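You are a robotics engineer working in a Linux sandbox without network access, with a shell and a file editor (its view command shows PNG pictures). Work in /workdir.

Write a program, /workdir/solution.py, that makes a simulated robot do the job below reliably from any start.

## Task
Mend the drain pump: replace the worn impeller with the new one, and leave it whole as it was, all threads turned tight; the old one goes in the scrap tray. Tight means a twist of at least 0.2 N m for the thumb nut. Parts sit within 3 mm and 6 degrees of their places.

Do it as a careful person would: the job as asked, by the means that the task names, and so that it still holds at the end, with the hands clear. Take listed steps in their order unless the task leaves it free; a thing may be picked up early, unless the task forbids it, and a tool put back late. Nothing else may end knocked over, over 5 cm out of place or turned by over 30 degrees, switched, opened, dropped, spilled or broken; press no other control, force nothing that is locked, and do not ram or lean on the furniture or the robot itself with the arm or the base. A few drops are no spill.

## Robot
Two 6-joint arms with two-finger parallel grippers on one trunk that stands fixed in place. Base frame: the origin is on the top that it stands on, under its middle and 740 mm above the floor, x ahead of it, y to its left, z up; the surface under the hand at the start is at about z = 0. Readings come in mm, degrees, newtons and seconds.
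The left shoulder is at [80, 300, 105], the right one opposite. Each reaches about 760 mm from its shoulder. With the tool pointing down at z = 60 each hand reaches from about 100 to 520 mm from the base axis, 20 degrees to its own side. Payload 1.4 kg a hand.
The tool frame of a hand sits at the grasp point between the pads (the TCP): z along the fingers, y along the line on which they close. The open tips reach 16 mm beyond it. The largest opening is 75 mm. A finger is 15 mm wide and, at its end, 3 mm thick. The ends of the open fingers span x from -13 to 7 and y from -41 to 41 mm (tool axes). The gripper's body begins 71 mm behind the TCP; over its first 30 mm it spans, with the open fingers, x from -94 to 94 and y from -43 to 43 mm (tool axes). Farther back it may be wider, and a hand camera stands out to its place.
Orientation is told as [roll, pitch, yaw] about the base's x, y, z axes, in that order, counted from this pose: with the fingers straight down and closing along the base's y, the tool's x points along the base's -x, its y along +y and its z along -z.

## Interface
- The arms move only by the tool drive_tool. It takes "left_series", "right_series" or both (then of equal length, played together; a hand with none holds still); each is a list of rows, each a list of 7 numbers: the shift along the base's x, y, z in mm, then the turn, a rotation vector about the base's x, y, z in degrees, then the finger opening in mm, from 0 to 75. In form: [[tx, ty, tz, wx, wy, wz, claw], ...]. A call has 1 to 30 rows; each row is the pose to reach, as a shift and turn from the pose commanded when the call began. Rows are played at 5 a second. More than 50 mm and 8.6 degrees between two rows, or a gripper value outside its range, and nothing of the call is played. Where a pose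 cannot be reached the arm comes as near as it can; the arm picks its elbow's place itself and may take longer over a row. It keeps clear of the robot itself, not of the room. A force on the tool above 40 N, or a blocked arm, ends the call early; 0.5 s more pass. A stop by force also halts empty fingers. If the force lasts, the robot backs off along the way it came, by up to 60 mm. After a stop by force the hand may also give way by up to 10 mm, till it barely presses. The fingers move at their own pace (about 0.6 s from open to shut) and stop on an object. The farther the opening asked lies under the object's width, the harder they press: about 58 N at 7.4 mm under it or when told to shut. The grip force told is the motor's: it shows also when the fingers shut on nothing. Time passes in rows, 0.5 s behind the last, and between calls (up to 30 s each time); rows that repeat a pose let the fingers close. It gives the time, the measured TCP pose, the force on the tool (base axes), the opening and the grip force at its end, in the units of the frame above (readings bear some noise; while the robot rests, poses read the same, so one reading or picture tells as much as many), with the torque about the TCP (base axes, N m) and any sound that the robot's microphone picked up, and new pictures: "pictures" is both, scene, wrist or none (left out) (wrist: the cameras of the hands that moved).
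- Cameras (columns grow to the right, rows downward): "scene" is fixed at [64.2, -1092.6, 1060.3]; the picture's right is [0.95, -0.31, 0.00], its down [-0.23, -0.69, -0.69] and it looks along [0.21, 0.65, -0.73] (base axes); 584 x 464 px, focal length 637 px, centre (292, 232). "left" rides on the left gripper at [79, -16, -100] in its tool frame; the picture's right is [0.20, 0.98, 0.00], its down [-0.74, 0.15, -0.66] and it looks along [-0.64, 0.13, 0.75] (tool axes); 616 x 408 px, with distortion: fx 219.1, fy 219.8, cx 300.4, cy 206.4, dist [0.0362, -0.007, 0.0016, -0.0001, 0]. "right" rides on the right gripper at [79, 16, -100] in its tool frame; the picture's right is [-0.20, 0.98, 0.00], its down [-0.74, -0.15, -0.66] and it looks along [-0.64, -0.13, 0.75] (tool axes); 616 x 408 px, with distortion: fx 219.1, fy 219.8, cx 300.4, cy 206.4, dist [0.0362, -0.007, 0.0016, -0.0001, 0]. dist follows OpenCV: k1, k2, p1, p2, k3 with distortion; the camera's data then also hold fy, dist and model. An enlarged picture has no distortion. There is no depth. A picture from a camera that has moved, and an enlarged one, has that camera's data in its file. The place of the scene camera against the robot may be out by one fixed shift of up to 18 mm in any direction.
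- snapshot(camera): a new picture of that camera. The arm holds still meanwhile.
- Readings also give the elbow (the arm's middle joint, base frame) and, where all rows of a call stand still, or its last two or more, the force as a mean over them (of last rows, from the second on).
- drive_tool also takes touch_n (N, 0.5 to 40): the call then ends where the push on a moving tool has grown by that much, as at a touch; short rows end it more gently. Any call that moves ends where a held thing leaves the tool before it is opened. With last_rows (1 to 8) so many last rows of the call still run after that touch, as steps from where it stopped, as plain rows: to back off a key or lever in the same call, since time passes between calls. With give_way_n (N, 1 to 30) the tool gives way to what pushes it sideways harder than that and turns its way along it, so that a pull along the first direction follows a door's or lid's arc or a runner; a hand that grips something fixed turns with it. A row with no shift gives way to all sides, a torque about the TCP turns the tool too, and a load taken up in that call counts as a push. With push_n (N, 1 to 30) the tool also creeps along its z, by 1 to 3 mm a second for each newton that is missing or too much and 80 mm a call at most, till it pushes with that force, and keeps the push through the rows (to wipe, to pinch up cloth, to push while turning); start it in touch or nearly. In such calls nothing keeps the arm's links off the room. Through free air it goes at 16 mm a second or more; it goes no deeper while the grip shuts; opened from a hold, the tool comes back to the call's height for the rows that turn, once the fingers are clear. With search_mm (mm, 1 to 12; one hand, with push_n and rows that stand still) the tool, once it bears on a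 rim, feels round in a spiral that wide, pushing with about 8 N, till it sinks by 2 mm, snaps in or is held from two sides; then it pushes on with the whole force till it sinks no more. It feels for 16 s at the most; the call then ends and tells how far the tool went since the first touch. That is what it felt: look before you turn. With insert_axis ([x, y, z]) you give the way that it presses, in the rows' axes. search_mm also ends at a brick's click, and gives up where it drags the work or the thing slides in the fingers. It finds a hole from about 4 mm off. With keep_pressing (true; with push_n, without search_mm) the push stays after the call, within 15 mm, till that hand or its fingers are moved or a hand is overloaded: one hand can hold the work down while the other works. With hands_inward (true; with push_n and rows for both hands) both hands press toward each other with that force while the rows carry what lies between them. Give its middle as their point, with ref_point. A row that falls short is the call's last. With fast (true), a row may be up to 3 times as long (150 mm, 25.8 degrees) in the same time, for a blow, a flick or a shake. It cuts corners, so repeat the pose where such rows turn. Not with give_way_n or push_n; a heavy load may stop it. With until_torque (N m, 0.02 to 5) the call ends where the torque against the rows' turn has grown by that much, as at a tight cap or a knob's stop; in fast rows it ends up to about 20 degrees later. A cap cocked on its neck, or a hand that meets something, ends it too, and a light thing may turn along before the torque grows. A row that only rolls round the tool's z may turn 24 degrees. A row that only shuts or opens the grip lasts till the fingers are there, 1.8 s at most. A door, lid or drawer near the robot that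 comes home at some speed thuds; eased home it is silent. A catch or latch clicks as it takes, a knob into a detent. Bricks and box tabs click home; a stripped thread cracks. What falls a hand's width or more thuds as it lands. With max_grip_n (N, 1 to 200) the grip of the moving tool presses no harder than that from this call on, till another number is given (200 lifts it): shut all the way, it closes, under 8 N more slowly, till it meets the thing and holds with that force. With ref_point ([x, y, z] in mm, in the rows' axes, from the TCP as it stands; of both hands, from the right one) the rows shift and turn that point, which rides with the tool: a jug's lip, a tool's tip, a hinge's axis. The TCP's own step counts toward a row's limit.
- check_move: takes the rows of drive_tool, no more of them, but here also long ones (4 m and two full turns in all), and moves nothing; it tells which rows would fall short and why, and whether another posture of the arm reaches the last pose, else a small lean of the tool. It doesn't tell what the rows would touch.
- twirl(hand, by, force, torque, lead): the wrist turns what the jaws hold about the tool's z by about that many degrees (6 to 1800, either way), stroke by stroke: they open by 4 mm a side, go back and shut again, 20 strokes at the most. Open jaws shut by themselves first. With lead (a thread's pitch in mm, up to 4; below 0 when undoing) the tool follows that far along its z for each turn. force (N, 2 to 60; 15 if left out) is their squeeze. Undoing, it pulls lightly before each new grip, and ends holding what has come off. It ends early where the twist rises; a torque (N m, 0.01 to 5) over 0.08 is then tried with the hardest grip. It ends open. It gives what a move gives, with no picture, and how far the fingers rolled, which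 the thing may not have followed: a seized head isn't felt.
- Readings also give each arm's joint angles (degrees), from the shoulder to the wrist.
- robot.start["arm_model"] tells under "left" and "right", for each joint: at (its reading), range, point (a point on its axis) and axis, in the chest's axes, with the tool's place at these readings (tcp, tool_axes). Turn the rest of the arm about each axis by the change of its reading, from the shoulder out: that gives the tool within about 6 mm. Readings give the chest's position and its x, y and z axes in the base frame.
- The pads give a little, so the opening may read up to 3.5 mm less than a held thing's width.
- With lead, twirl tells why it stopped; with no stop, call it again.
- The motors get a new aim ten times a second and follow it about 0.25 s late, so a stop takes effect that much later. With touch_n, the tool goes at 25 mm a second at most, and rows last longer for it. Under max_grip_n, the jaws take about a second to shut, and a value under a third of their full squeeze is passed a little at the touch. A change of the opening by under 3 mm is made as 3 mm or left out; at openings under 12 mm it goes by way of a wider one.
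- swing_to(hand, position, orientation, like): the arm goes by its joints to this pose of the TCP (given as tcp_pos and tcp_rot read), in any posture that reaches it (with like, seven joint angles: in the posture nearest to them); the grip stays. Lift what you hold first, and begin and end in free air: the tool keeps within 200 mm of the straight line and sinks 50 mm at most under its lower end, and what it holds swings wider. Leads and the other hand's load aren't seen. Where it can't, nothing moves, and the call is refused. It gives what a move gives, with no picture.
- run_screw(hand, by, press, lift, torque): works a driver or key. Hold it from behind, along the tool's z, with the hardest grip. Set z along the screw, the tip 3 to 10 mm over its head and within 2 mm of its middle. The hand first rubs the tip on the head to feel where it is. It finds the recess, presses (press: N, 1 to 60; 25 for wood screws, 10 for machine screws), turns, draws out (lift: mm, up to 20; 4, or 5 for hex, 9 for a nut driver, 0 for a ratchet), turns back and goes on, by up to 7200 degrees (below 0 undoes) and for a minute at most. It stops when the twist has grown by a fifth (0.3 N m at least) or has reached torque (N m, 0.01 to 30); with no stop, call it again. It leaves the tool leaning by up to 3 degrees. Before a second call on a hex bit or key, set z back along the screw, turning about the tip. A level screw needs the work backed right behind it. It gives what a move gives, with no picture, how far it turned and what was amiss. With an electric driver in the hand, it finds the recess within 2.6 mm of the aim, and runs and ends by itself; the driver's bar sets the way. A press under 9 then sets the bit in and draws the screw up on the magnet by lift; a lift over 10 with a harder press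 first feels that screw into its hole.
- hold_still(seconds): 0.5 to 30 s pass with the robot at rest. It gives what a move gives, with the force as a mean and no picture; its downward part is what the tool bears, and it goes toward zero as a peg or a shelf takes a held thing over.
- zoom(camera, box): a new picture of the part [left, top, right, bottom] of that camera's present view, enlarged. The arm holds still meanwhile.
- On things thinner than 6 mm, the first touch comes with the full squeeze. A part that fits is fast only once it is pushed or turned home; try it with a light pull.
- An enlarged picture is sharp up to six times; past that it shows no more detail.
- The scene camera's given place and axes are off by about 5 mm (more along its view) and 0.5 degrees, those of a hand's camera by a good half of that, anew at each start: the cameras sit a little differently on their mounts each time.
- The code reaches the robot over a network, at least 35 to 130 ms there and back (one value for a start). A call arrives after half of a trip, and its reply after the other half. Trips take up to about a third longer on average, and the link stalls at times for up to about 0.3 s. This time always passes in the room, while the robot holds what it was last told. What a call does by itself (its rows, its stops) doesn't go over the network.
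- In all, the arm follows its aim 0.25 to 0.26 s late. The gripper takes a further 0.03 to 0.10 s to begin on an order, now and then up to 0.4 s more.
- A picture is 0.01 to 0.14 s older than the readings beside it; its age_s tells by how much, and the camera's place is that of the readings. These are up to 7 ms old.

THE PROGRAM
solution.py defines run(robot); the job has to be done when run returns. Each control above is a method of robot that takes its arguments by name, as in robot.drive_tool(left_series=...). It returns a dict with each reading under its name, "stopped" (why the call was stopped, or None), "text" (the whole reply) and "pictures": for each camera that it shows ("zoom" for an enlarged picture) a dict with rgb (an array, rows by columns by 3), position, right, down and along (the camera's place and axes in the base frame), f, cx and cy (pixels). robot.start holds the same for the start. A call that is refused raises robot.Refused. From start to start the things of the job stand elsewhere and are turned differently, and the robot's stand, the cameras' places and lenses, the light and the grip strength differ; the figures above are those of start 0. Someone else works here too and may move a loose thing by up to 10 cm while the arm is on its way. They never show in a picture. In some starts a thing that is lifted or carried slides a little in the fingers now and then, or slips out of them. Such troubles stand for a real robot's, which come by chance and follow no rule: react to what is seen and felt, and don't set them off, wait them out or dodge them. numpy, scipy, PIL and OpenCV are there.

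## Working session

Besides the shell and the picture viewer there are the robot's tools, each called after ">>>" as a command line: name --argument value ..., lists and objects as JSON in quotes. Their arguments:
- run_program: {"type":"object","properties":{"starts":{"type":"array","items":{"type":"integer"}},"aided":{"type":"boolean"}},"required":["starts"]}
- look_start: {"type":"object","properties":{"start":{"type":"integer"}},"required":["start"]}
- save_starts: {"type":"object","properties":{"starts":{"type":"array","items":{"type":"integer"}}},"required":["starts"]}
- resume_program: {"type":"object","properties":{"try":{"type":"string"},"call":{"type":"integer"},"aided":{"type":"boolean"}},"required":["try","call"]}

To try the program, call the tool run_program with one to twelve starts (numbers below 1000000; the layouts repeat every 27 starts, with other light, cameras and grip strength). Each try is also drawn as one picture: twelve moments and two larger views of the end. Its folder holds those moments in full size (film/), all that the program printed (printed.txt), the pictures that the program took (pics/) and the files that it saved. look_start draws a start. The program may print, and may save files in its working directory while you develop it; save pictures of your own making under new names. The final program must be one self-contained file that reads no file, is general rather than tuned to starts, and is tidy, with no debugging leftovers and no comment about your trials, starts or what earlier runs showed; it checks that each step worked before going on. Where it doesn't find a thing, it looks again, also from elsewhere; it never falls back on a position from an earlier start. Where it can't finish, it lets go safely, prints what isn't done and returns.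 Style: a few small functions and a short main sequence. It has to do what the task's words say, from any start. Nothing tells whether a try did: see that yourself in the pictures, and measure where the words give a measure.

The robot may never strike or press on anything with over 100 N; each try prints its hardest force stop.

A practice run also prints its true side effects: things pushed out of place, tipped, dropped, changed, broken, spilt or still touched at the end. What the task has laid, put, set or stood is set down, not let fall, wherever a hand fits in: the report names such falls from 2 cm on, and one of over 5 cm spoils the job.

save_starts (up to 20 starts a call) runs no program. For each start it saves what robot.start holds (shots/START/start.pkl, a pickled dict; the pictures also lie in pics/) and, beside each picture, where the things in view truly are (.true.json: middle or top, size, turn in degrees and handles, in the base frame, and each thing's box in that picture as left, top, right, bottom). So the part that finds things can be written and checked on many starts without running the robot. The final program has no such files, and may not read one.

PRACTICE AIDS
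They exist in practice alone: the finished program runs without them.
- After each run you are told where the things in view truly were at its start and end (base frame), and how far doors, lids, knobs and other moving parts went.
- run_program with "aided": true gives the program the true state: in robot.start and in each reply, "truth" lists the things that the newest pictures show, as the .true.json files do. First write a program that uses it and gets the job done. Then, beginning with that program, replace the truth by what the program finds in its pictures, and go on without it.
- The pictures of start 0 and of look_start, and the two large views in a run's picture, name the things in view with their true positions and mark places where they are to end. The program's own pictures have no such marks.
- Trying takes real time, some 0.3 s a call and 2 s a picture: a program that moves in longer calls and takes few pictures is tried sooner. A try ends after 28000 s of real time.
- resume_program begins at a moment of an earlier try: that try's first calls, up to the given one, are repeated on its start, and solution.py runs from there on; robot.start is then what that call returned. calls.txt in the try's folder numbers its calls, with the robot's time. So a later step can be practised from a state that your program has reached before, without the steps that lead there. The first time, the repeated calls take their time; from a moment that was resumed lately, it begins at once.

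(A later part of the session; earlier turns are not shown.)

```bash
cd /workdir; ls; ls runs | tail -20; wc -l src/*
```

```text
__pycache__
dev
pics
runs
shots
solution.py
src
start0
tab.py
043_start179
043_start180
043_start181
043_start182
043_start79
044_start2000
044_start2001
044_start2002
044_start2003
044_start2004
044_start2005
044_start2006
044_start2007
044_start2008
044_start2009
044_start2010
044_start2011
045_start2009
046_start0
047_start2009
  168 src/10_geometry.py
  135 src/20_shapes.py
  165 src/30_vision.py
   96 src/35_search.py
  169 src/40_hand.py
  206 src/50_cell.py
  221 src/60_carry.py
  141 src/70_nuts.py
  141 src/80_main.py
 1442 total
```

```bash
cd /workdir; cat src/60_carry.py; cat src/70_nuts.py; cat src/80_main.py
```

```text
# ---------------------------------------------------------------- taking, setting down and fitting

NUDGES = (0, 0), (1.4, 0), (-1.4, 0), (0, 1.4), (0, -1.4)  # mm; tried in turn on a part that does not go home


def sight(cell, hand, part, slack, base=None):
    """From one close picture, correct the pose of a part and of the one that it is on or above."""
    base = base or (cell.pump if part.carrier is cell.pump else part)
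    middle = 0.6 * part.middle + 0.4 * base.middle
    view = hand.look(middle, 1.3 * norm(part.middle - middle) + part.radius + 8 + 1.5 * slack)
    axis, ways = base.pose[:3, 2], [NUT_FLIPPED] if base in cell.nuts else yawed(-24, -16, -8, 8, 16, 24)
    if not any(cell.see(hand, view, base, doubt, ways if doubt > NEAR else ()) for doubt in sorted({slack, FAR})):
        raise base.missing()
    if axis @ base.pose[:3, 2] < 0:
        raise Trouble(f"the {base.name} is the other way round")
    if part is not base and not any(cell.see(hand, view, part, doubt) for doubt in (2, 8)):
        raise part.missing()


def line_up(hand, look, goal, tolerance):
    """Look and move by turns until the hand stands at the pose that `goal` gives."""
    for attempt in range(10):
        look(NEAR if attempt else FAR)
        miss = apply(goal(), GRIP) - apply(hand.pose, GRIP)
        turned = norm(turn_between(hand.pose, goal()))
        note("  miss", miss, turned, hand.sag * 10)  # dev
        if max(norm(miss[:2]), abs(miss[2]) / 2, turned / 2) < tolerance * (1 + 0.15 * attempt):
            return
        hand.reach(goal())
    raise Trouble("the hand does not come to rest where it should")


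def effort(hand, posts, tool, lift):
    return strain(hand, posts, tool, lift) + abs(joint_angles(hand.name, tool)[5] / 45) ** 3


def plan_grip(cell, part, target):
    """The hand, and its pose in the part's frame, that best serve both to take and to deliver it."""
    options = []
    for hand, lean in itertools.product(cell.hands, (10, 18, 26, 34, 42)):
        posts, grips = cell.posts(hand), [gripping(UP * part.grip, yaw, lean) for yaw in range(0, 360, 15)]
        taking, giving = ([effort(hand, posts, frame @ grip, part.entry + 15) for grip in grips]
                          for frame in (part.pose, target))
        stride = part.period // 15
        options += [(taking[i] + min(giving[i % stride::stride]) + (lean / 15) ** 2 + 8 * (hand is not cell.busy),
                     hand, grip) for i, grip in enumerate(grips)]
    cost, hand, grip = min(options, key=lambda option: option[0])
    note(" plan", part.name, cost, hand.name)  # dev
    if cost > cell.effort_limit:
        raise (cell.pump if part.carrier is cell.pump else part).missing()
    return hand, grip


def best_turn(cell, part, target):
    """Of the ways in which a held part may stand at a target, the easiest, in the target's frame."""
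    hand, posts = part.carrier, cell.posts(part.carrier)
    return min(part.turns(), key=lambda way: effort(hand, posts, target @ way @ inv(part.local), part.entry + 15))


def hover(cell, part):
    """Take a hand to where it has a good look at a part."""
    hand, grip = plan_grip(cell, part, part.pose)
    travel(cell, hand, raised(part.pose @ grip, 50), 75)
    return hand


def straddle(cell, hand, part, grip, claw):
    """Bring the open fingers down on both sides of a part."""
    above = part.height - part.grip + 10
    travel(cell, hand, raised(grip(), above + 30), claw)
    line_up(hand, lambda slack: sight(cell, hand, part, slack), lambda: raised(grip(), above), 1.3)
    hand.rise(apply(grip(), GRIP)[2] - apply(hand.pose, GRIP)[2], step=7)


def lift(cell, hand, part):
    """Raise a gripped part. One that is still fast on the pump is only pulled lightly, and left."""
    before, pull = hand.pose[2, 3], (3.5 if part in cell.nuts else 7) + 0.013 * norm(part.middle - hand.shoulder)
    support, local = part.carrier, part.local
    part.settle(part.pose, hand)
    hand.rise(pull, step=4)
    note("  lift", hand.pose[2, 3] - before)  # dev
    if support is cell.pump:
        if hand.pose[2, 3] < before + 3:
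            part.carrier, part.local = support, local
            hand.rise(-pull)
            return False
        hand.rise(part.entry + 5, step=4)
    return True


def pick(cell, hand, part, grip):
    """Grip a part with the tool at a pose in the part's frame, and lift it."""
    straddle(cell, hand, part, lambda: part.pose @ grip, part.width + 16)
    sight(cell, hand, part, 2 * NEAR)
    hand.set_claw(part.width - 5)
    if not hand.grips or abs(hand.gap - part.width) > 3.5:
        raise part.missing()
    if not lift(cell, hand, part):
        raise Trouble(f"the {part.name} does not come off")


def let_go(part, support):
    hand = part.carrier
    part.settle(part.pose, support)
    hand.set_claw(part.width + 16)
    hand.rise(part.height - part.grip + 25, step=8)


def parking_spot(cell, hand, part, space=60, leeway=70):
    """A pose on the bare bench near a part, with space for the hand and within its easy reach."""
    free = cell.bare.copy()
    for other in cell.standing():
        if other is not part:
            free &= distances(other.middle) > other.foot
    room = distance_transform_edt(free) * CELL - part.radius
    cost = (distances(part.middle) + 4 * (abs(distances(hand.shoulder) - 300) - leeway).clip(0)
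            + 2 * (170 - CELLS[..., 0]).clip(0) + 3 * (space - room).clip(0) + 1000 * (room < 25))
    spot = CELLS[np.unravel_index(cost.argmin(), cost.shape)]
    return upright(*spot, yaw_of(part.pose) + bearing(spot - hand.shoulder) - bearing(part.middle - hand.shoulder))


def check_bare(cell, hand, part, spot):
    """Make sure that nothing has come to lie where a part is to be set down. No spot is tried twice."""
    view, near = hand.overview(), distances(place_of(spot)) < part.radius + 8
    eye, solids = place_of(view.camera), hand.body() + placed(part.pose, part.model)
    open_to_view = np.zeros_like(near)
    open_to_view[near] = (first_hit(solids, eye, CELLS[near] - eye)[0] < 0) & view.shows(view.pixel(CELLS[near]))
    covered = binary_opening(open_to_view & ~view.bare_cells(), iterations=2)
    note("  covered", covered.sum(), open_to_view.sum(), near.sum())  # dev
    cell.bare &= ~covered & (distances(place_of(spot)) > 10)
    if covered.any():
        raise Trouble(f"something lies where the {part.name} was to go")


def put_down(cell, part, support, target):
    """Lower a held part onto the pose that `target` gives, until it stands, and let it go."""
    hand, way = part.carrier, best_turn(cell, part, target())
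    travel(cell, hand, raised(target() @ way @ inv(part.local), 50))
    if support:
        sight(cell, hand, support, FAR)
    else:
        check_bare(cell, hand, part, target())
    if cell.see(hand, hand.look(part.middle, part.radius + 20), part, 2 * NEAR):
        hand.reach(raised(target() @ way @ inv(part.local), 16))
    held_up = hand.lower(24 + part.pose[2, 3] - target()[2, 3])
    if held_up < 5:
        raise Trouble(f"the {part.name} found nothing to stand on")
    hand.rise(held_up - 2)
    let_go(part, support)
    sight(cell, hand, part, 2 * NEAR)


def tumble(cell, nut):
    """Take a nut that has fallen over and set it down upright, or else on its side and facing the hand."""
    options, leans = [], (-36, 0, 36, 42)
    yaws = bearing(nut.pose[:3, 2]) + np.arange(0, 360, 180 if tilt_of(nut.pose) < 135 else 30)
    for hand in cell.hands:
        posts, spot = cell.posts(hand), apply(parking_spot(cell, hand, nut, space=120, leeway=15), UP * nut.grip)
        picks, drops = ([(tool, effort(hand, posts, tool, 20)) for tool in tools] for tools in (
            [gripping(nut.middle, yaw, lean) for yaw in yaws for lean in leans],
            [gripping(spot, yaw, lean) for yaw in range(0, 360, 20) for lean in leans]))
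        for (take_at, taking), (drop_at, dropping) in itertools.product(picks, drops):
            end = drop_at @ inv(take_at) @ nut.pose
            facing = end[:2, 2] @ (spot - hand.shoulder)[:2] / norm((spot - hand.shoulder)[:2])
            if abs(wrapped(tilt_of(end), 90)) < 27 and tilt_of(end) < 135:
                left_to_do = (120 + 30 * facing) * (tilt_of(end) > 45)
                options.append((taking + dropping + left_to_do, hand, inv(nut.pose) @ take_at, end))
    cost, hand, grip, end = min(options, key=lambda option: option[0])
    note(" tumble", cost, hand.name, tilt_of(nut.pose), tilt_of(end), joint_angles(hand.name, nut.pose @ grip), place_of(end))  # dev
    if cost > 150 + cell.effort_limit:
        raise nut.missing()
    pick(cell, hand, nut, grip)
    put_down(cell, nut, None, lambda: end)


def take(cell, part, target):
    for _ in range(4):
        if tilt_of(part.pose) < 45:
            hand, grip = plan_grip(cell, part, target)
            return pick(cell, hand, part, grip)
        tumble(cell, part)
    raise Trouble(f"the {part.name} does not stand up")


def insert(cell, hand, part, nudge):
    """Line a held part up over its seat and lower it until it is held up; tells how high it is then."""
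    def goal():
        return cell.pump.pose @ raised(part.seat, part.entry + 4) @ nudge @ inv(part.local)

    def look(slack):
        sight(cell, hand, part, slack, cell.pump)
        sight(cell, hand, part, 2)

    line_up(hand, look, goal, 0.6)
    note("  lined", true_rel(cell, part))  # dev
    held_up = hand.lower(part.entry + 20)
    look(NEAR)
    note("  inserted", held_up, true_rel(cell, part))  # dev
    hand.rise(held_up - 2)
    return cell.over_seat(part)


def put_on_pump(cell, part, rests_at):
    """Thread a held part onto its studs or shaft, until it is at most `rests_at` over its seat."""
    hand = part.carrier
    part.seat = part.seat @ best_turn(cell, part, cell.pump.pose @ part.seat)
    travel(cell, hand, cell.pump.pose @ raised(part.seat, part.entry + 29) @ inv(part.local))
    nudges = [upright(x, y, 0, 50 * (x + y) / part.radius) for x, y in NUDGES]
    if part is cell.new:
        nudges += yawed(30, 15, -15)  # the corners of the shaft may point elsewhere
    for nudge in nudges:
        height = insert(cell, hand, part, nudge)
        if height < rests_at:
            let_go(part, cell.pump)
            sight(cell, hand, part, NEAR)
            note("  released", true_rel(cell, part))  # dev
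            return
        hand.rise(part.entry + 10 - height, step=4)
    raise Trouble(f"the {part.name} does not go home")


# ---------------------------------------------------------------- turning the nuts

PITCH, THREAD = 1.0, 6.0  # mm a turn; height over the seat at which a nut leaves its thread
OPEN, LIGHT, FIRM = 38.0, 22.5, 10.0  # finger openings asked for at a nut
PINCH, PAD_RATE = 23.0, 7.8  # N of the light grip, which slips on a seated nut; N per mm of the opening
TWIST = 0.38  # N m, beyond the joints' friction


def plan_strokes(cell, nut):
    """The hand, its lean and the yaws (in the pump's frame) between which it best turns a nut."""
    options = []
    for hand, lean in itertools.product(cell.hands, (10, 15, 20, 25)):
        posts = cell.posts(hand)
        yaws = bearing(nut.middle - hand.shoulder) - yaw_of(cell.pump.pose) + np.arange(-110, 111, 10)
        strains = [strain(hand, posts, cell.pump.pose @ gripping(apply(nut.seat, UP * nut.grip), yaw, lean), 12)
                   for yaw in yaws]
        options += [(max(strains[i - 1:j + 2]) + 500 / (j - i) + (lean / 10) ** 2, hand, lean, yaws[i], yaws[j])
                    for i, j in itertools.combinations(range(1, len(yaws) - 1), 2) if j - i >= 6]
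    note(" strokes", [round(float(v)) if not isinstance(v, Hand) else v.name for v in min(options, key=lambda option: option[0])])  # dev
    return min(options, key=lambda option: option[0])[1:]


class Strokes:
    """A hand at a nut that turns it stroke by stroke; `way` is 1 to undo it and -1 to do it up."""

    def __init__(self, cell, nut, way):
        self.cell, self.nut, self.way, self.offset = cell, nut, way, np.zeros(3)
        self.hand, self.lean, *ends = plan_strokes(cell, nut)
        self.start, self.sweep = ends[way < 0], ends[1] - ends[0]
        self.lead, self.friction = PITCH * self.sweep / 360, []
        straddle(cell, self.hand, nut, lambda: self.grip(self.sweep / 2), OPEN)
        self.go_back(self.sweep / 2, gain=0.9)
        for _ in range(3):
            if norm(self.miss) > 1.5:
                self.go_back(30, gain=0.7)
        self.hand.set_claw(LIGHT)
        self.light = LIGHT + np.clip((self.hand.read("gripper_force") - PINCH) / PAD_RATE, -1.3, 1.3)
        self.hand.set_claw(OPEN)

    @property
    def height(self):
        return self.cell.over_seat(self.nut)

    @property
    def miss(self):
        """How far the hand has to go to be on the nut at the start of a stroke."""
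        return apply(self.grip(0), GRIP) - self.offset - apply(self.hand.pose, GRIP)

    def grip(self, angle, press=0.0):
        """The tool's pose on the nut, so many degrees into a stroke."""
        point = place_of(self.nut.local) + UP * (self.nut.grip + self.way * PITCH * angle / 360 - press)
        return pose(self.offset) @ self.cell.pump.pose @ gripping(point, self.start + self.way * angle, self.lean)

    def twist(self):
        return -self.way * self.hand.read("ft_torque")[2]

    def way_forth(self, angle, press):
        return [self.grip(a, press) for a in (*np.linspace(0, angle, 1 + int(np.ceil(angle / 20))), angle)]

    def way_back(self, angle):
        """Back to the start of the stroke and a little beyond, so that the joints' friction is taken up."""
        return [self.grip(a) for a in (angle, *np.linspace(angle, -10, 2 + int(angle / 20))[1:], 0)]

    def go_back(self, angle, gain=0.4):
        self.hand.play(self.way_back(angle), OPEN, swing=21)
        self.correct(gain)

    def correct(self, gain=0.4):
        """Allow for the arm's lag, and see where the nut is now."""
        self.offset = self.offset + gain * self.miss
        sight(self.cell, self.hand, self.nut, NEAR)
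        self.friction.append(self.twist())
        note("  stroke", self.height, self.miss, self.twist(), true('drain pump motor'), true_of(self.nut, self.nut.pose), int(time.time() - DEV['t0']))  # dev

    def quick(self, tighter=0.0, press=0.0):
        forth, back = self.way_forth(self.sweep, press), self.way_back(self.sweep)
        claws = [OPEN] + [self.light - tighter] * len(forth) + [OPEN] * len(back)
        self.hand.play([self.grip(0)] + forth + back, claws, swing=21)
        self.correct()

    def draw_off(self):
        """A stroke with a light pull, short if little thread is left; tells whether the nut has come off."""
        angle = min(max(360 * (THREAD - self.height) / PITCH, 60), self.sweep)
        self.hand.play([self.grip(0)] * 2, [OPEN, self.light])
        self.hand.play(self.way_forth(angle, -2), swing=21)
        if lift(self.cell, self.hand, self.nut):
            self.hand.set_claw(FIRM)
            return True
        self.go_back(angle)
        return False

    def creep(self, angles, claw, limit, press=0.0):
        """Turn in steps until the twist has grown to a limit; gives the last angle and the twist."""
        self.hand.set_claw(claw)
        for angle in angles:
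            self.hand.play([self.grip(angle, press)] * 2, swing=21)
            twist = self.twist() - np.median(self.friction)
            note("   creep", angle, twist, turn_between(self.hand.aim, self.hand.pose)[2], self.hand.read("force"), self.hand.gap)  # dev
            if twist > limit:
                break
        return angle, twist

    def careful(self):
        """A stroke that stops where the nut meets its seat and then tightens; gives the twist once it is tight."""
        before = self.cell.pump.pose
        angle, twist = self.creep(np.arange(20, self.sweep, 20), self.light, 0.13)
        if twist > 0.13:
            angle, twist = self.creep(angle + np.arange(0, 25, 2), FIRM, TWIST, press=8)
            self.hand.play([self.grip(angle - 2)])
        self.hand.set_claw(OPEN)
        self.go_back(angle)
        pump_slides = abs(turn_between(before, self.cell.pump.pose)[2]) > 4
        return twist if twist > (0.7 * TWIST if pump_slides else TWIST) else None


def unscrew(cell, nut):
    """Turn a nut up its thread until the hand has it."""
    strokes = Strokes(cell, nut, 1)
    first = strokes.height
    for turned in np.arange(0, 3600, strokes.sweep):
        stuck = turned > 350 and strokes.height < first + 0.5
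        if strokes.height < THREAD - 1.6 and turned < 2400:
            strokes.quick(tighter=stuck * turned / 250)
        elif strokes.draw_off():
            return
    raise Trouble("a thumb nut does not come undone")


def screw_tight(cell, nut):
    strokes = Strokes(cell, nut, -1)
    seated_by = 360 * (strokes.height + 1) / PITCH
    for turned in np.arange(0, 4500, strokes.sweep):
        if strokes.height > 1.1 + strokes.lead and turned < seated_by:
            strokes.quick(press=2 * (strokes.height > THREAD - 1))
        elif twist := strokes.careful():
            print(f"A thumb nut is tight, at {twist:.2f} N m.")
            strokes.hand.rise(30, step=8)
            return
    raise Trouble("a thumb nut does not get tight")


# ---------------------------------------------------------------- the job

TRIES = 10


def study(cell, part):
    """See from close by which way the outlet points, so that the cover can be put back that way."""
    hand = hover(cell, part)
    if not cell.see(hand, hand.look(cell.pump.middle, 110), cell.pump, FAR, yawed(120, 240)):
        raise cell.pump.missing()


def park(cell, part):
    """Take a part off the pump and stand it on the bench."""
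    if part.carrier is cell.pump and part in cell.nuts:
        unscrew(cell, part)
    elif part.carrier is cell.pump:
        take(cell, part, parking_spot(cell, cell.busy, part))
    if part.carrier in cell.hands:
        spot = parking_spot(cell, part.carrier, part)
        put_down(cell, part, None, lambda: spot)


def confirm(cell, part):
    """See that a part lies on the pump or in the tray, as it is thought to."""
    if part.carrier is cell.tray:
        sight(cell, hover(cell, part), cell.tray, FAR)
    sight(cell, cell.busy, part, FAR)


def scrap(cell, part):
    """Lay a part in the tray, or see that it still lies there."""
    if part.carrier is cell.tray:
        return confirm(cell, part)
    if part.carrier not in cell.hands:
        take(cell, part, cell.tray.pose @ TRAY_FLOOR)
    put_down(cell, part, cell.tray, lambda: cell.tray.pose @ TRAY_FLOOR)


def mount(cell, part):
    """Put a part on the pump, and do it up if it is a nut."""
    rests_at = THREAD + 2.5 if part in cell.nuts else 3
    if part.carrier not in cell.hands and (part.carrier is not cell.pump or cell.over_seat(part) > rests_at):
        take(cell, part, cell.pump.pose @ part.seat)
    if part.carrier in cell.hands:
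        put_on_pump(cell, part, rests_at)
    if cell.over_seat(part) > rests_at:
        raise Trouble(f"the {part.name} has not gone home")
    if part in cell.nuts:
        screw_tight(cell, part)
    part.local = part.seat


def seen_on(cell, part, support, local):
    """Whether a missing part shows on the pump or the tray, about at a pose in that one's frame."""
    before = part.carrier, part.local
    part.carrier, part.local = support, local
    with contextlib.suppress(Trouble):
        confirm(cell, part)
    if part.lost:
        part.carrier, part.local = before
    return part.known


def recover(cell, part):
    """Look for a missing part on its studs or shaft, in the tray, and on the bench."""
    over_pump = part.seat is not None and norm((part.middle - cell.pump.middle)[:2]) < 100
    if over_pump and seen_on(cell, part, cell.pump, raised(part.seat, THREAD / 2)):
        return
    if part is cell.worn and seen_on(cell, part, cell.tray, TRAY_FLOOR):
        return
    find(cell, part)


def back_off(cell):
    """After trouble: let go of whatever is not carried, and rise."""
    hand = cell.busy
    for part in cell.carried_by(hand):
        if not hand.grips:
            part.settle(part.pose, None)
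        part.lost = not hand.grips
    if not cell.carried_by(hand):
        hand.set_claw(np.clip(hand.gap + 12, 45, 75))
    with contextlib.suppress(Trouble):
        hand.rise(np.clip(240 - hand.aim[2, 3], 0, 45), step=48)
    hand.sync()


def persist(cell, step, part):
    """Do a step; after trouble, back off, find out where things are and try again."""
    for attempt in range(TRIES):
        cell.effort_limit = AWKWARD * (1 + attempt / 5)
        try:
            if attempt:
                back_off(cell)
            for other in cell.parts:
                if other.lost:
                    recover(cell, other)
            save_cell(cell)  # dev
            note("STEP", step.__name__, part.name, "call", DEV['calls'], int(time.time() - DEV['t0']))  # dev
            return step(cell, part)
        except Trouble as trouble:
            note("TROUBLE", trouble)  # dev
            reason = trouble
            if attempt:
                cell.busy.shun_goal(25)
    raise reason


def empty_hand(cell):
    """After giving up: stand whatever is still carried on the bench."""
    for _ in range(TRIES):
        with contextlib.suppress(Trouble):
            back_off(cell)
            for part in cell.carried_by(cell.busy):
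                park(cell, part)
            return


def plan(cell):
    return ([(study, cell.cover)] + [(park, nut) for nut in cell.nuts]
            + [(park, cell.cover), (scrap, cell.worn), (mount, cell.new), (mount, cell.cover)]
            + [(mount, nut) for nut in cell.nuts] + [(scrap, cell.worn)])


def run(robot):
    cell = Cell(robot)
    steps = plan(cell)
    with contextlib.suppress(Trouble):  # what the survey misses is looked for before the first step
        survey(cell)
    try:
        while steps:
            persist(cell, *steps[0])
            del steps[0]
        print("The pump is mended.")
    except Trouble as trouble:
        print(f"Gave up: {trouble}. Not done:", ", ".join(f"{step.__name__} the {part.name}" for step, part in steps))
        empty_hand(cell)
    with contextlib.suppress(Trouble):
        retire(cell)
    note("DONE", DEV['calls'], int(time.time() - DEV['t0']))  # dev
```

```bash
cd /workdir; cat src/10_geometry.py src/20_shapes.py src/30_vision.py
```

```text
"""Replace the impeller of a drain pump.

Poses are 4x4 matrices in the base frame (mm, degrees). The arms' readings are a little
off, so every grip and every fit is lined up by a hand camera: a solid model of the part
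is laid on the edges in the picture, which gives its pose relative to the fingers.
"""
import contextlib
import itertools

import cv2
import numpy as np
from numpy.linalg import inv, norm
from scipy.ndimage import binary_opening, distance_transform_edt, gaussian_filter1d
from scipy.spatial import ConvexHull
from scipy.spatial.transform import Rotation


class Trouble(Exception):
    """A step did not work."""


# ---------------------------------------------------------------- geometry

DOWN = np.diag([-1.0, 1.0, -1.0])
UP = np.array([0.0, 0.0, 1.0])
GRIP = np.array([-2.0, 0.0, 9.0])  # where the pads hold a part, in the tool frame
SHOULDER = {"left": np.array([60.0, 300.0, 105.0]), "right": np.array([60.0, -300.0, 105.0])}
UPPER_ARM, FOREARM, ELBOW_BEND, WRIST_LINK = 264.1, 252.2, 13.76, 74.0
WRIST = np.array([-44.0, 0.0, -166.3])  # where the last two axes meet, in the tool frame
# The elbow is kept bent, since the hand sways on a straight arm.
JOINT_RANGE = np.array([[-140, -80, 50, -85, 8, -114], [140, 110, 168, 85, 172, 114]])


def turn(vector):
    return Rotation.from_rotvec(np.radians(vector)).as_matrix()


def turn_between(start, end):
    return np.degrees(Rotation.from_matrix(end[:3, :3] @ start[:3, :3].T).as_rotvec())


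def pose(position=(0, 0, 0), rotation=np.eye(3)):
    matrix = np.eye(4)
    matrix[:3, :3], matrix[:3, 3] = rotation, position
    return matrix


def upright(x=0.0, y=0.0, z=0.0, yaw=0.0):
    return pose((x, y, z), turn(UP * yaw))


def yawed(*yaws):
    return [upright(yaw=yaw) for yaw in yaws]


def apply(frame, points):
    return np.asarray(points, float) @ frame[:3, :3].T + frame[:3, 3]


def place_of(frame):
    return frame[:3, 3]


def bearing(vector):
    return np.degrees(np.arctan2(vector[1], vector[0]))


def yaw_of(frame):
    return bearing(frame[:3, 0])


def tilt_of(frame):
    return np.degrees(np.arccos(np.clip(frame[2, 2], -1, 1)))


def wrapped(angle, period=360.0):
    return (angle + period / 2) % period - period / 2


def raised(frame, height):
    return pose(UP * height) @ frame


def swung(frame, centre, vector):
    """The frame turned about a point."""
    rotation = turn(vector)
    return pose(centre - rotation @ centre, rotation) @ frame


def between(start, end, share):
    return pose(place_of(start) + share * (place_of(end) - place_of(start)),
                turn(share * turn_between(start, end)) @ start[:3, :3])


def levelled(frame, centre):
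    """The frame turned most of the way to the nearest attitude in which a part stands or lies."""
    axis, off = np.cross(frame[:3, 2], UP), wrapped(tilt_of(frame), 90)
    return swung(frame, centre, axis / (norm(axis) + 1e-9) * (off - np.clip(0.7 * off, -5, 5)))


def grounded(frame, height, eye):
    """The frame of a part seen on the bench, swung about the eye until the part stands on it."""
    middle = apply(frame, UP * height / 2)
    axis = np.cross(UP, middle - eye)
    return swung(frame, eye, np.degrees(middle[2] - height / 2) * axis / (axis @ axis + 1e4))


def slid_onto(axis, frame, point, eye):
    """The frame, shifted along the line of sight to a point until that point is nearest to an axis."""
    start, end = apply(inv(axis), [eye, point])[:, :2]
    return pose((point - eye) * (end @ (start - end)) / norm(start - end) ** 2) @ frame


def gripping(point, yaw, lean):
    """Tool pose with the pads on a point; the fingers lean toward the bearing `yaw`."""
    rotation = turn(UP * yaw) @ turn([0, -lean, 0]) @ DOWN
    return pose(point - rotation @ GRIP, rotation)


def joint_angles(side, tool):
    """The six joint angles that give a tool pose; an outstretched arm if it is too far."""
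    wrist = apply(tool, WRIST) - SHOULDER[side]
    swing = bearing(wrist)
    x, _, z = (turn(UP * -swing) @ tool[:3, :3]).T
    pitch = np.arctan2(z[0], -z[2])
    out = norm(wrist[:2]) - 20 - WRIST_LINK * np.sin(pitch)
    up = wrist[2] + WRIST_LINK * np.cos(pitch)
    span = np.clip(np.hypot(out, up), 20, UPPER_ARM + FOREARM - 0.01)
    lift = np.degrees(np.arctan2(out, up) - np.arccos(
        (UPPER_ARM ** 2 + span ** 2 - FOREARM ** 2) / (2 * UPPER_ARM * span)))
    elbow = 180 + ELBOW_BEND - np.degrees(np.arccos(
        (UPPER_ARM ** 2 + FOREARM ** 2 - span ** 2) / (2 * UPPER_ARM * FOREARM)))
    back = -np.array([np.cos(pitch), 0, np.sin(pitch)])
    roll = np.degrees(np.arctan2(np.cross(back, x) @ z, back @ x))
    return np.array([swing, lift, elbow, 180 - np.degrees(pitch) - lift - elbow,
                     90 + np.degrees(np.arcsin(z[1])), roll])


def arm_frames(side, angles):
    """Frames of the upper arm, forearm, wrist link and tool; a link runs along its z."""
    swing, lift, elbow, bend, sway, roll = angles
    upper = pose(SHOULDER[side], turn(UP * swing)) @ pose((20, 0, 0), turn([0, lift, 0]))
    fore = upper @ pose(UP * UPPER_ARM, turn([0, elbow - ELBOW_BEND, 0]))
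    link = fore @ pose(UP * FOREARM, turn([0, bend + ELBOW_BEND, 0]))
    tool = link @ pose(UP * WRIST_LINK, turn([90 - sway, 0, 0]) @ turn(UP * roll)) @ pose(-WRIST)
    return upper, fore, link, tool


def joint_room(side, tool):
    """Degrees left to the nearest end of a joint's range; negative if out of reach."""
    angles = joint_angles(side, tool)
    return min((angles - JOINT_RANGE[0]).min(), (JOINT_RANGE[1] - angles).min())


def within_reach(side, tool):
    """The pose, leant outward about the pads as far as elbow and wrist need it, and kept off the joints' ends."""
    pads = apply(tool, GRIP)
    axis = turn(UP * bearing(pads - SHOULDER[side])) @ (0, -1, 0)
    options = []
    for lean in range(60):
        angles = joint_angles(side, swung(tool, pads, axis * lean))
        excess = abs(angles - angles.clip(*JOINT_RANGE))
        options.append((excess @ (1, 1, 2, 1, 1, 0.5) + 0.3 * lean, angles.clip(*JOINT_RANGE)))
        if not excess[2:4].any():
            break
    return arm_frames(side, min(options, key=lambda option: option[0])[1])[-1]


# ---------------------------------------------------------------- models of the parts

# Lightness (logarithm), yellowness and redness, counted from those of the bench.
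LOOK_WEIGHT = np.array([1.0, 2.5, 2.5])
LOOKS = {name: np.array(look) * LOOK_WEIGHT for name, look in dict(
    bench=(0, 0, 0), brass=(-0.4, 0.5, 0.17), bore=(-1.3, 0.42, 0.19), grey=(-0.18, 0.045, 0.05),
    black=(-0.92, 0.045, 0.055), steel=(-0.1, 0.055, 0.065), red=(-0.4, 0.14, 0.45),
    white=(0.25, 0.08, 0.07), worn=(-0.25, 0.23, 0.19), copper=(-0.65, 0.28, 0.3),
    finger=(-1.1, 0.045, 0.055)).items()}


class Solid:
    """A convex piece of a part."""

    def __init__(self, look, points, planes=None):
        self.look, self.points = look, np.array(points, float)
        self.planes = planes if planes is not None else np.unique(
            ConvexHull(self.points).equations.round(5), axis=0)


def lathe(look, *rings, sides=32):
    """A round solid from (radius, height) pairs."""
    angles = np.arange(sides) * 2 * np.pi / sides
    return [Solid(look, [(r * np.cos(a), r * np.sin(a), z) for r, z in rings for a in angles])]


def patch(look, radius, height):
    """A round spot of another colour on a face."""
    return lathe(look, (radius, height), (radius, height + 0.03), sides=24 if radius < 20 else 32)


def prism(look, corners, zs):
    return [Solid(look, [(*corner, z) for corner in corners for z in zs])]


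def block(look, xs, ys, zs):
    return prism(look, itertools.product(xs, ys), zs)


def placed(frame, solids):
    back = inv(frame)
    return [Solid(s.look, apply(frame, s.points), s.planes @ back) for s in solids]


def repeated(frames, solids):
    return [solid for frame in frames for solid in placed(frame, solids)]


def fingers(gap):
    tip = [(5.7, 0, 14.7), (-5.1, 0, 14.7), (5.7, 2.9, 14.7), (-5.1, 2.9, 14.7)]
    knee = [(5.6, 0.4, -9.9), (-28.7, 0.3, -9.9), (5.6, 7.3, -9.9), (-28.7, 3, -9.9)]
    root = [(7.2, 4, -45), (-48, 2.6, -45), (7.2, 18.3, -45), (-48, 4, -45)]
    return [Solid("finger", (np.array(piece) + (0, gap / 2, 0)) * (1, side, 1))
            for side in (1, -1) for piece in (tip + knee, knee + root)]


PALM = block("finger", (-94, 15), (-70, 70), (-100, -45))
PLATE_TOP, NUT_SEAT, STUD_TOP = 70.0, 90.0, 102.0
STUDS = [way @ upright(56) for way in yawed(90, 210, 330)]
NUT = (lathe("brass", (12.7, 6), (12.7, 17.3), (12, 18)) + lathe("brass", (8, 0), (8, 6.5))
       + patch("bore", 3.27, 18) + patch("bore", 3.27, -0.03))
NUT_FLIPPED = pose(UP * 21, turn([180, 0, 0]))
NUT_FALLEN = ([NUT_FLIPPED]
              + [way @ pose((-11, 0, 12.7), turn([0, 90, 0])) for way in yawed(*range(0, 360, 30))]
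              + [way @ pose((-4, 0, 22), turn([0, 162, 0])) for way in yawed(*range(0, 360, 45))])
COVER = (lathe("grey", (39.1, 0), (39.1, 20.8), (34, 26.2))
         + lathe("grey", (15.8, 20), (16.7, 47), (15.8, 51.8))
         + patch("black", 11.9, 51.8)
         + placed(pose(UP * 11.5, turn([90, 0, 0])), lathe("grey", (9.6, 30), (9.6, 72)))
         + repeated(STUDS, lathe("grey", (9.1, 0), (9.1, 20)) + patch("black", 3.8, 20)
                    + block("grey", (-20, -6), (-4, 4), (0, 14))))
ARROW = (block("white", (-2.5, 2.5), (-54.5, -42), (0, 0.03))
         + prism("white", [(-7.4, -53.8), (7.4, -53.8), (0, -64.8)], (0, 0.03)))
MOTOR = (lathe("black", (67.65, 63.8), (67.65, PLATE_TOP)) + placed(upright(z=PLATE_TOP), ARROW)
         + patch("red", 37.9, PLATE_TOP) + patch("black", 34.55, PLATE_TOP + 0.03)
         + repeated(STUDS, lathe("black", (2.9, PLATE_TOP), (2.9, 90), sides=16)
                    + lathe("steel", (2.9, 90), (2.9, 100), (1.8, STUD_TOP), sides=16))
         + block("steel", (-84.5, 84.5), (-64.5, 64.5), (3.5, 6.5)) + block("copper", (-62, 62), (-20, 20), (8, 50))
         + block("grey", (-30, 30), (-32, 32), (6, 63)))
TRAY_FLOOR = upright(z=4)
TRAY_CORNER = [(48, 60), (54, 58.4), (58.4, 54), (60, 48)]
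TRAY = repeated(yawed(0, 90, 180, 270), prism("red", [(0, 0), *TRAY_CORNER, (60, -48)], (0, 4))
                + block("red", (56, 60), (-49, 49), (0, 28)) + prism("red", TRAY_CORNER, (0, 28)))


def impeller(look):
    vane = block(look, (5, 28.9), (-1.1, 1.1), (2, 13.1))
    return (lathe(look, (30.15, 0.1), (30.15, 2.95)) + lathe(look, (9, 2), (9, 23), (8, 24))
            + repeated(yawed(*range(0, 360, 60)), vane))


class Part:
    """A thing of the job. `local` is its pose on its `carrier`: a hand, another part, or nothing.

    It looks the same after a turn by `period`, and may be found in any of its `attitudes`. The pads
    take it at the height `grip`, where it is `width` wide. It is clear of the pump when it is `entry`
    above its `seat` there.
    """

    def __init__(self, name, model, period, grip=0.0, width=0.0, entry=0.0, seat=None, fallen=()):
        self.name, self.model, self.period, self.attitudes = name, model, period, [np.eye(4), *fallen]
        self.grip, self.width, self.entry, self.seat = grip, width, entry, seat
        points = np.vstack([solid.points for solid in model])
        spread, self.height = norm(points[:, :2], axis=1), points[:, 2].max()
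        self.foot, self.radius = spread.max(), spread[points[:, 2] > self.height / 10].max()
        self.carrier, self.local, self.lost = None, np.eye(4), True

    @property
    def known(self):
        return not self.lost and (not isinstance(self.carrier, Part) or self.carrier.known)

    @property
    def pose(self):
        return self.local if self.carrier is None else self.carrier.pose @ self.local

    @property
    def middle(self):
        return apply(self.pose, UP * 0.7 * self.height)

    def settle(self, frame, carrier):
        self.carrier, self.lost = carrier, False
        self.local = frame if carrier is None else inv(carrier.pose) @ frame

    def missing(self):
        self.lost = True
        return Trouble(f"the {self.name} is not where it should be")

    def assembly(self, riders):
        return self.model + [solid for rider in riders for solid in placed(rider.local, rider.model)]

    def turns(self):
        """The turns that leave the part looking the same."""
        return yawed(*range(0, 360, self.period))


# ---------------------------------------------------------------- fitting a model to a picture

class View:
    """A picture without distortion, with its camera."""

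    def __init__(self, picture, correction=np.eye(4)):
        self.rgb, self.f = picture["rgb"], picture["f"]
        self.centre = np.array([picture["cx"], picture["cy"]]) - 0.5
        self.size = np.array(self.rgb.shape[1::-1])
        if "dist" in picture:
            lens, ideal = (np.array([[self.f, 0, self.centre[0]], [0, fy, self.centre[1]], [0, 0, 1]])
                           for fy in (picture["fy"], self.f))
            self.rgb = cv2.undistort(self.rgb, lens, np.array(picture["dist"]), None, ideal)
        axes = np.array([picture["right"], picture["down"], picture["along"]]).T
        self.camera = pose(picture["position"], Rotation.from_matrix(axes).as_matrix()) @ correction
        r, g, b = cv2.split(self.rgb.astype(np.float32))
        looks = np.dstack([np.log((r + g + b) / 3 + 10), (g - b) / (g + b + 20), (r - g) / (r + g + 20)])
        self.looks = cv2.GaussianBlur((looks * LOOK_WEIGHT).astype(np.float32), (0, 0), 0.8)

    def pixel(self, points):
        local = apply(inv(self.camera), points)
        return local[..., :2] / np.maximum(local[..., 2:], 1) * self.f + self.centre

    def ray(self, pixels):
        flat = (np.asarray(pixels, float) - self.centre) / self.f
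        return np.concatenate([flat, np.ones_like(flat[..., :1])], -1) @ self.camera[:3, :3].T

    def shows(self, pixels, border=4):
        return ((pixels > border) & (pixels < self.size - 1 - border)).all(-1)


def first_hit(solids, eye, rays):
    """Index of the solid that each ray meets first (or -1), and how far along the ray."""
    depth, index = np.full(len(rays), np.inf), np.full(len(rays), -1)
    for number, solid in enumerate(solids):
        slope = rays @ solid.planes[:, :3].T + 1e-12
        reach = -(solid.planes[:, :3] @ eye + solid.planes[:, 3]) / slope
        enter = np.where(slope < 0, reach, 0).max(1)
        hit = (enter < np.where(slope > 0, reach, np.inf).min(1)) & (enter < depth)
        depth[hit], index[hit] = enter[hit], number
    return index, depth


def silhouette(view, solid, spacing=5):
    """Points along a solid's outline, with their outward normals in the picture."""
    pixels = view.pixel(solid.points)
    ring = cv2.convexHull(pixels.astype(np.float32), returnPoints=False)[:, 0]
    ring = np.append(ring, ring[0])
    sides = np.diff(pixels[ring], axis=0)
    lengths = norm(sides, axis=1)
    run = np.append(0, np.cumsum(lengths))
    stops = np.arange(spacing / 2, run[-1], max(spacing, run[-1] / 400))
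    side = np.searchsorted(run, stops) - 1
    share = ((stops - run[side]) / lengths[side])[:, None]
    points = solid.points[ring[side]] * (1 - share) + solid.points[ring[side + 1]] * share
    return points, sides[side, ::-1] * (1, -1) / lengths[side, None]


def visible_edges(view, solids, others):
    """Outline points that can be seen, their normals, and the step in looks across them."""
    outlines = [silhouette(view, solid) for solid in solids]
    owner = np.concatenate([np.full(len(points), i) for i, (points, _) in enumerate(outlines)])
    points, normals = (np.vstack(column) for column in zip(*outlines))
    shown = view.shows(view.pixel(points))
    points, normals, owner = points[shown], normals[shown], owner[shown]
    scene = solids + others
    inner, outer, beyond = (
        first_hit(scene, place_of(view.camera), view.ray(view.pixel(points) + offset * normals))[0]
        for offset in (-0.7, 1.5, 4))
    looks = np.array([LOOKS[solid.look] for solid in scene] + [LOOKS["bench"]])
    steps = looks[outer] - looks[owner]
    at_finger = np.array([solid.look == "finger" for solid in scene] + [False])[outer]
    keep = ((inner == owner) & (norm(steps, axis=1) > 0.15) & ~at_finger
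            & (looks[beyond] == looks[outer]).all(1))
    return points[keep], normals[keep], steps[keep]


def edge_response(view, pixels, normals, steps, reach):
    """How much of the expected step the picture has at each offset along each normal."""
    offsets = np.arange(-reach - 3, reach + 4)[None, :, None]
    at = (pixels[:, None] + normals[:, None] * offsets).astype(np.float32)
    looks = cv2.remap(view.looks, at[..., 0], at[..., 1], cv2.INTER_LINEAR, borderMode=cv2.BORDER_REPLICATE)
    shares = gaussian_filter1d(looks, 0.8, axis=1, order=1)[:, 3:-3] * steps[:, None]
    faint = abs(steps[:, 0]) < 0.2  # light and shade decide which side of such an edge is darker
    shares[faint, :, 0] = abs(shares[faint, :, 0])
    coloured = norm(steps[:, 1:], axis=1) > 0.3  # glare may make the dark side of such an edge the lighter one
    shares[coloured, :, 0] = shares[coloured, :, 0].clip(0)
    return 3.2 * shares.sum(2) / (steps ** 2).sum(1, keepdims=True)


def best_shift(response, slopes, extent):
    """The shift of the whole model, up to an extent along each axis, that meets the most edges."""
    reach, line = response.shape[1] // 2, np.linspace(-1, 1, 13)
    shifts = np.array(list(itertools.product(line, line, line[::2]))) * extent
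    widened = cv2.dilate(response.astype(np.float32), np.ones((1, 1 + 2 * (reach // 12)), np.uint8))
    widened = np.pad(np.minimum(widened, 0.6), ((0, 0), (1, 1)))
    columns = np.rint(shifts @ slopes.T).astype(int).clip(-reach - 1, reach + 1) + reach + 1
    return shifts[widened[np.arange(len(response)), columns].mean(1).argmax()]


def nearest_edges(response, expected, width):
    """Offset of the best edge near the expected one, and how far it can be trusted."""
    reach = response.shape[1] // 2
    offsets = np.arange(1 - reach, reach)
    middle = response[:, 1:-1]
    peaks = np.where((middle >= response[:, 2:]) & (middle > response[:, :-2]), middle.clip(0), 0)
    best = (peaks ** 0.7 * np.exp(-((offsets - expected[:, None]) / width) ** 2 / 4.5)).argmax(1)
    before, peak, after = (response[np.arange(len(best)), best + i] for i in range(3))
    fraction = (before - after) / np.minimum(2 * (before - 2 * peak + after), -1e-6)
    return offsets[best] + fraction.clip(-0.5, 0.5), np.clip(2 * peak, 0, 1) * (peak > 0.12)


def fit(view, model, guess, others, slack):
    """Pose of a model in a view, and which points of its outline lie on edges there.

    `others` may hide the model. The guess may be off by `slack`: sideways, in height, tilt and yaw.
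    """
    pivot = apply(guess, np.mean([solid.points.mean(0) for solid in model], 0))
    slack, scale = np.repeat(slack, (2, 1, 2, 1)), view.f / norm(pivot - place_of(view.camera))
    doubt, widest, total = np.diag(1.0 / slack ** 2), min(1.6 * max(slack[:3]) * scale, 90), np.zeros(6)

    def moved(change):
        return pose(change[:3]) @ swung(guess, pivot, change[3:])

    for reach in [int(r) for r in (widest, widest / 2.5, widest / 6) if r > 7] + [6, 4, 3]:
        points, normals, steps = visible_edges(view, placed(moved(total), model), list(others))
        if len(points) < 15:
            return guess, np.zeros(1, bool)
        pixels, local = view.pixel(points), apply(inv(moved(total)), points)
        slopes = np.array([((view.pixel(apply(moved(total + 0.01 * axis), local)) - pixels) * normals).sum(1)
                           for axis in np.eye(6)]).T / 0.01
        response = edge_response(view, pixels, normals, steps, reach)
        change = np.zeros(6)
        if reach > 7:
            change[:3] = best_shift(response, slopes[:, :3], 1.2 * slack[:3] * reach / widest)
        for width in (max(reach / 5, 2), max(reach / 10, 1.5), 1.5):
            offsets, trust = nearest_edges(response, slopes @ change, width)
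            for _ in range(4):
                weights = 0.2 * trust / (1 + (2 * (offsets - slopes @ change) / width) ** 2) ** 2
                change = np.linalg.solve(slopes.T @ (slopes * weights[:, None]) + doubt,
                                         slopes.T @ (weights * offsets) - doubt @ total)
        total = total + change
    agree = (abs(offsets - slopes @ change) < max(1.5, 0.35 * scale)) & (trust > 0.3)
    DEV.setdefault('fits', {})[moved(total).tobytes()] = (apply(moved(total), local), agree)  # dev
    return moved(total), agree


def best_fit(view, model, guesses, others, slack, due=0, favour=0.0):
    """The fit that explains the most edges, and its quality from 0 to 1.

    At least `due` edge points should show. The first guess is kept unless another is better by `favour`.
    """
    def best(fits, bonus=0.0):
        scores = [agree.sum() - 1.5 * (~agree).sum() for _, agree in fits]
        scores[0] += bonus * len(fits[0][1])
        return fits[np.argmax(scores)]

    frame, agree = best([fit(view, model, guess, others, slack) for guess in guesses], favour)
    if 0.25 < agree.mean() < 0.75:
        frame, agree = best([(frame, agree)] + [fit(view, model, frame @ way, others, np.minimum(slack, 6))
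                                                for way in yawed(-5, 0, 5)])
    mark(view, *DEV.pop('fits', {}).get(frame.tobytes(), (np.zeros((0, 3)), [])))  # dev
    return frame, agree.sum() / max(len(agree) + 6, due)
```

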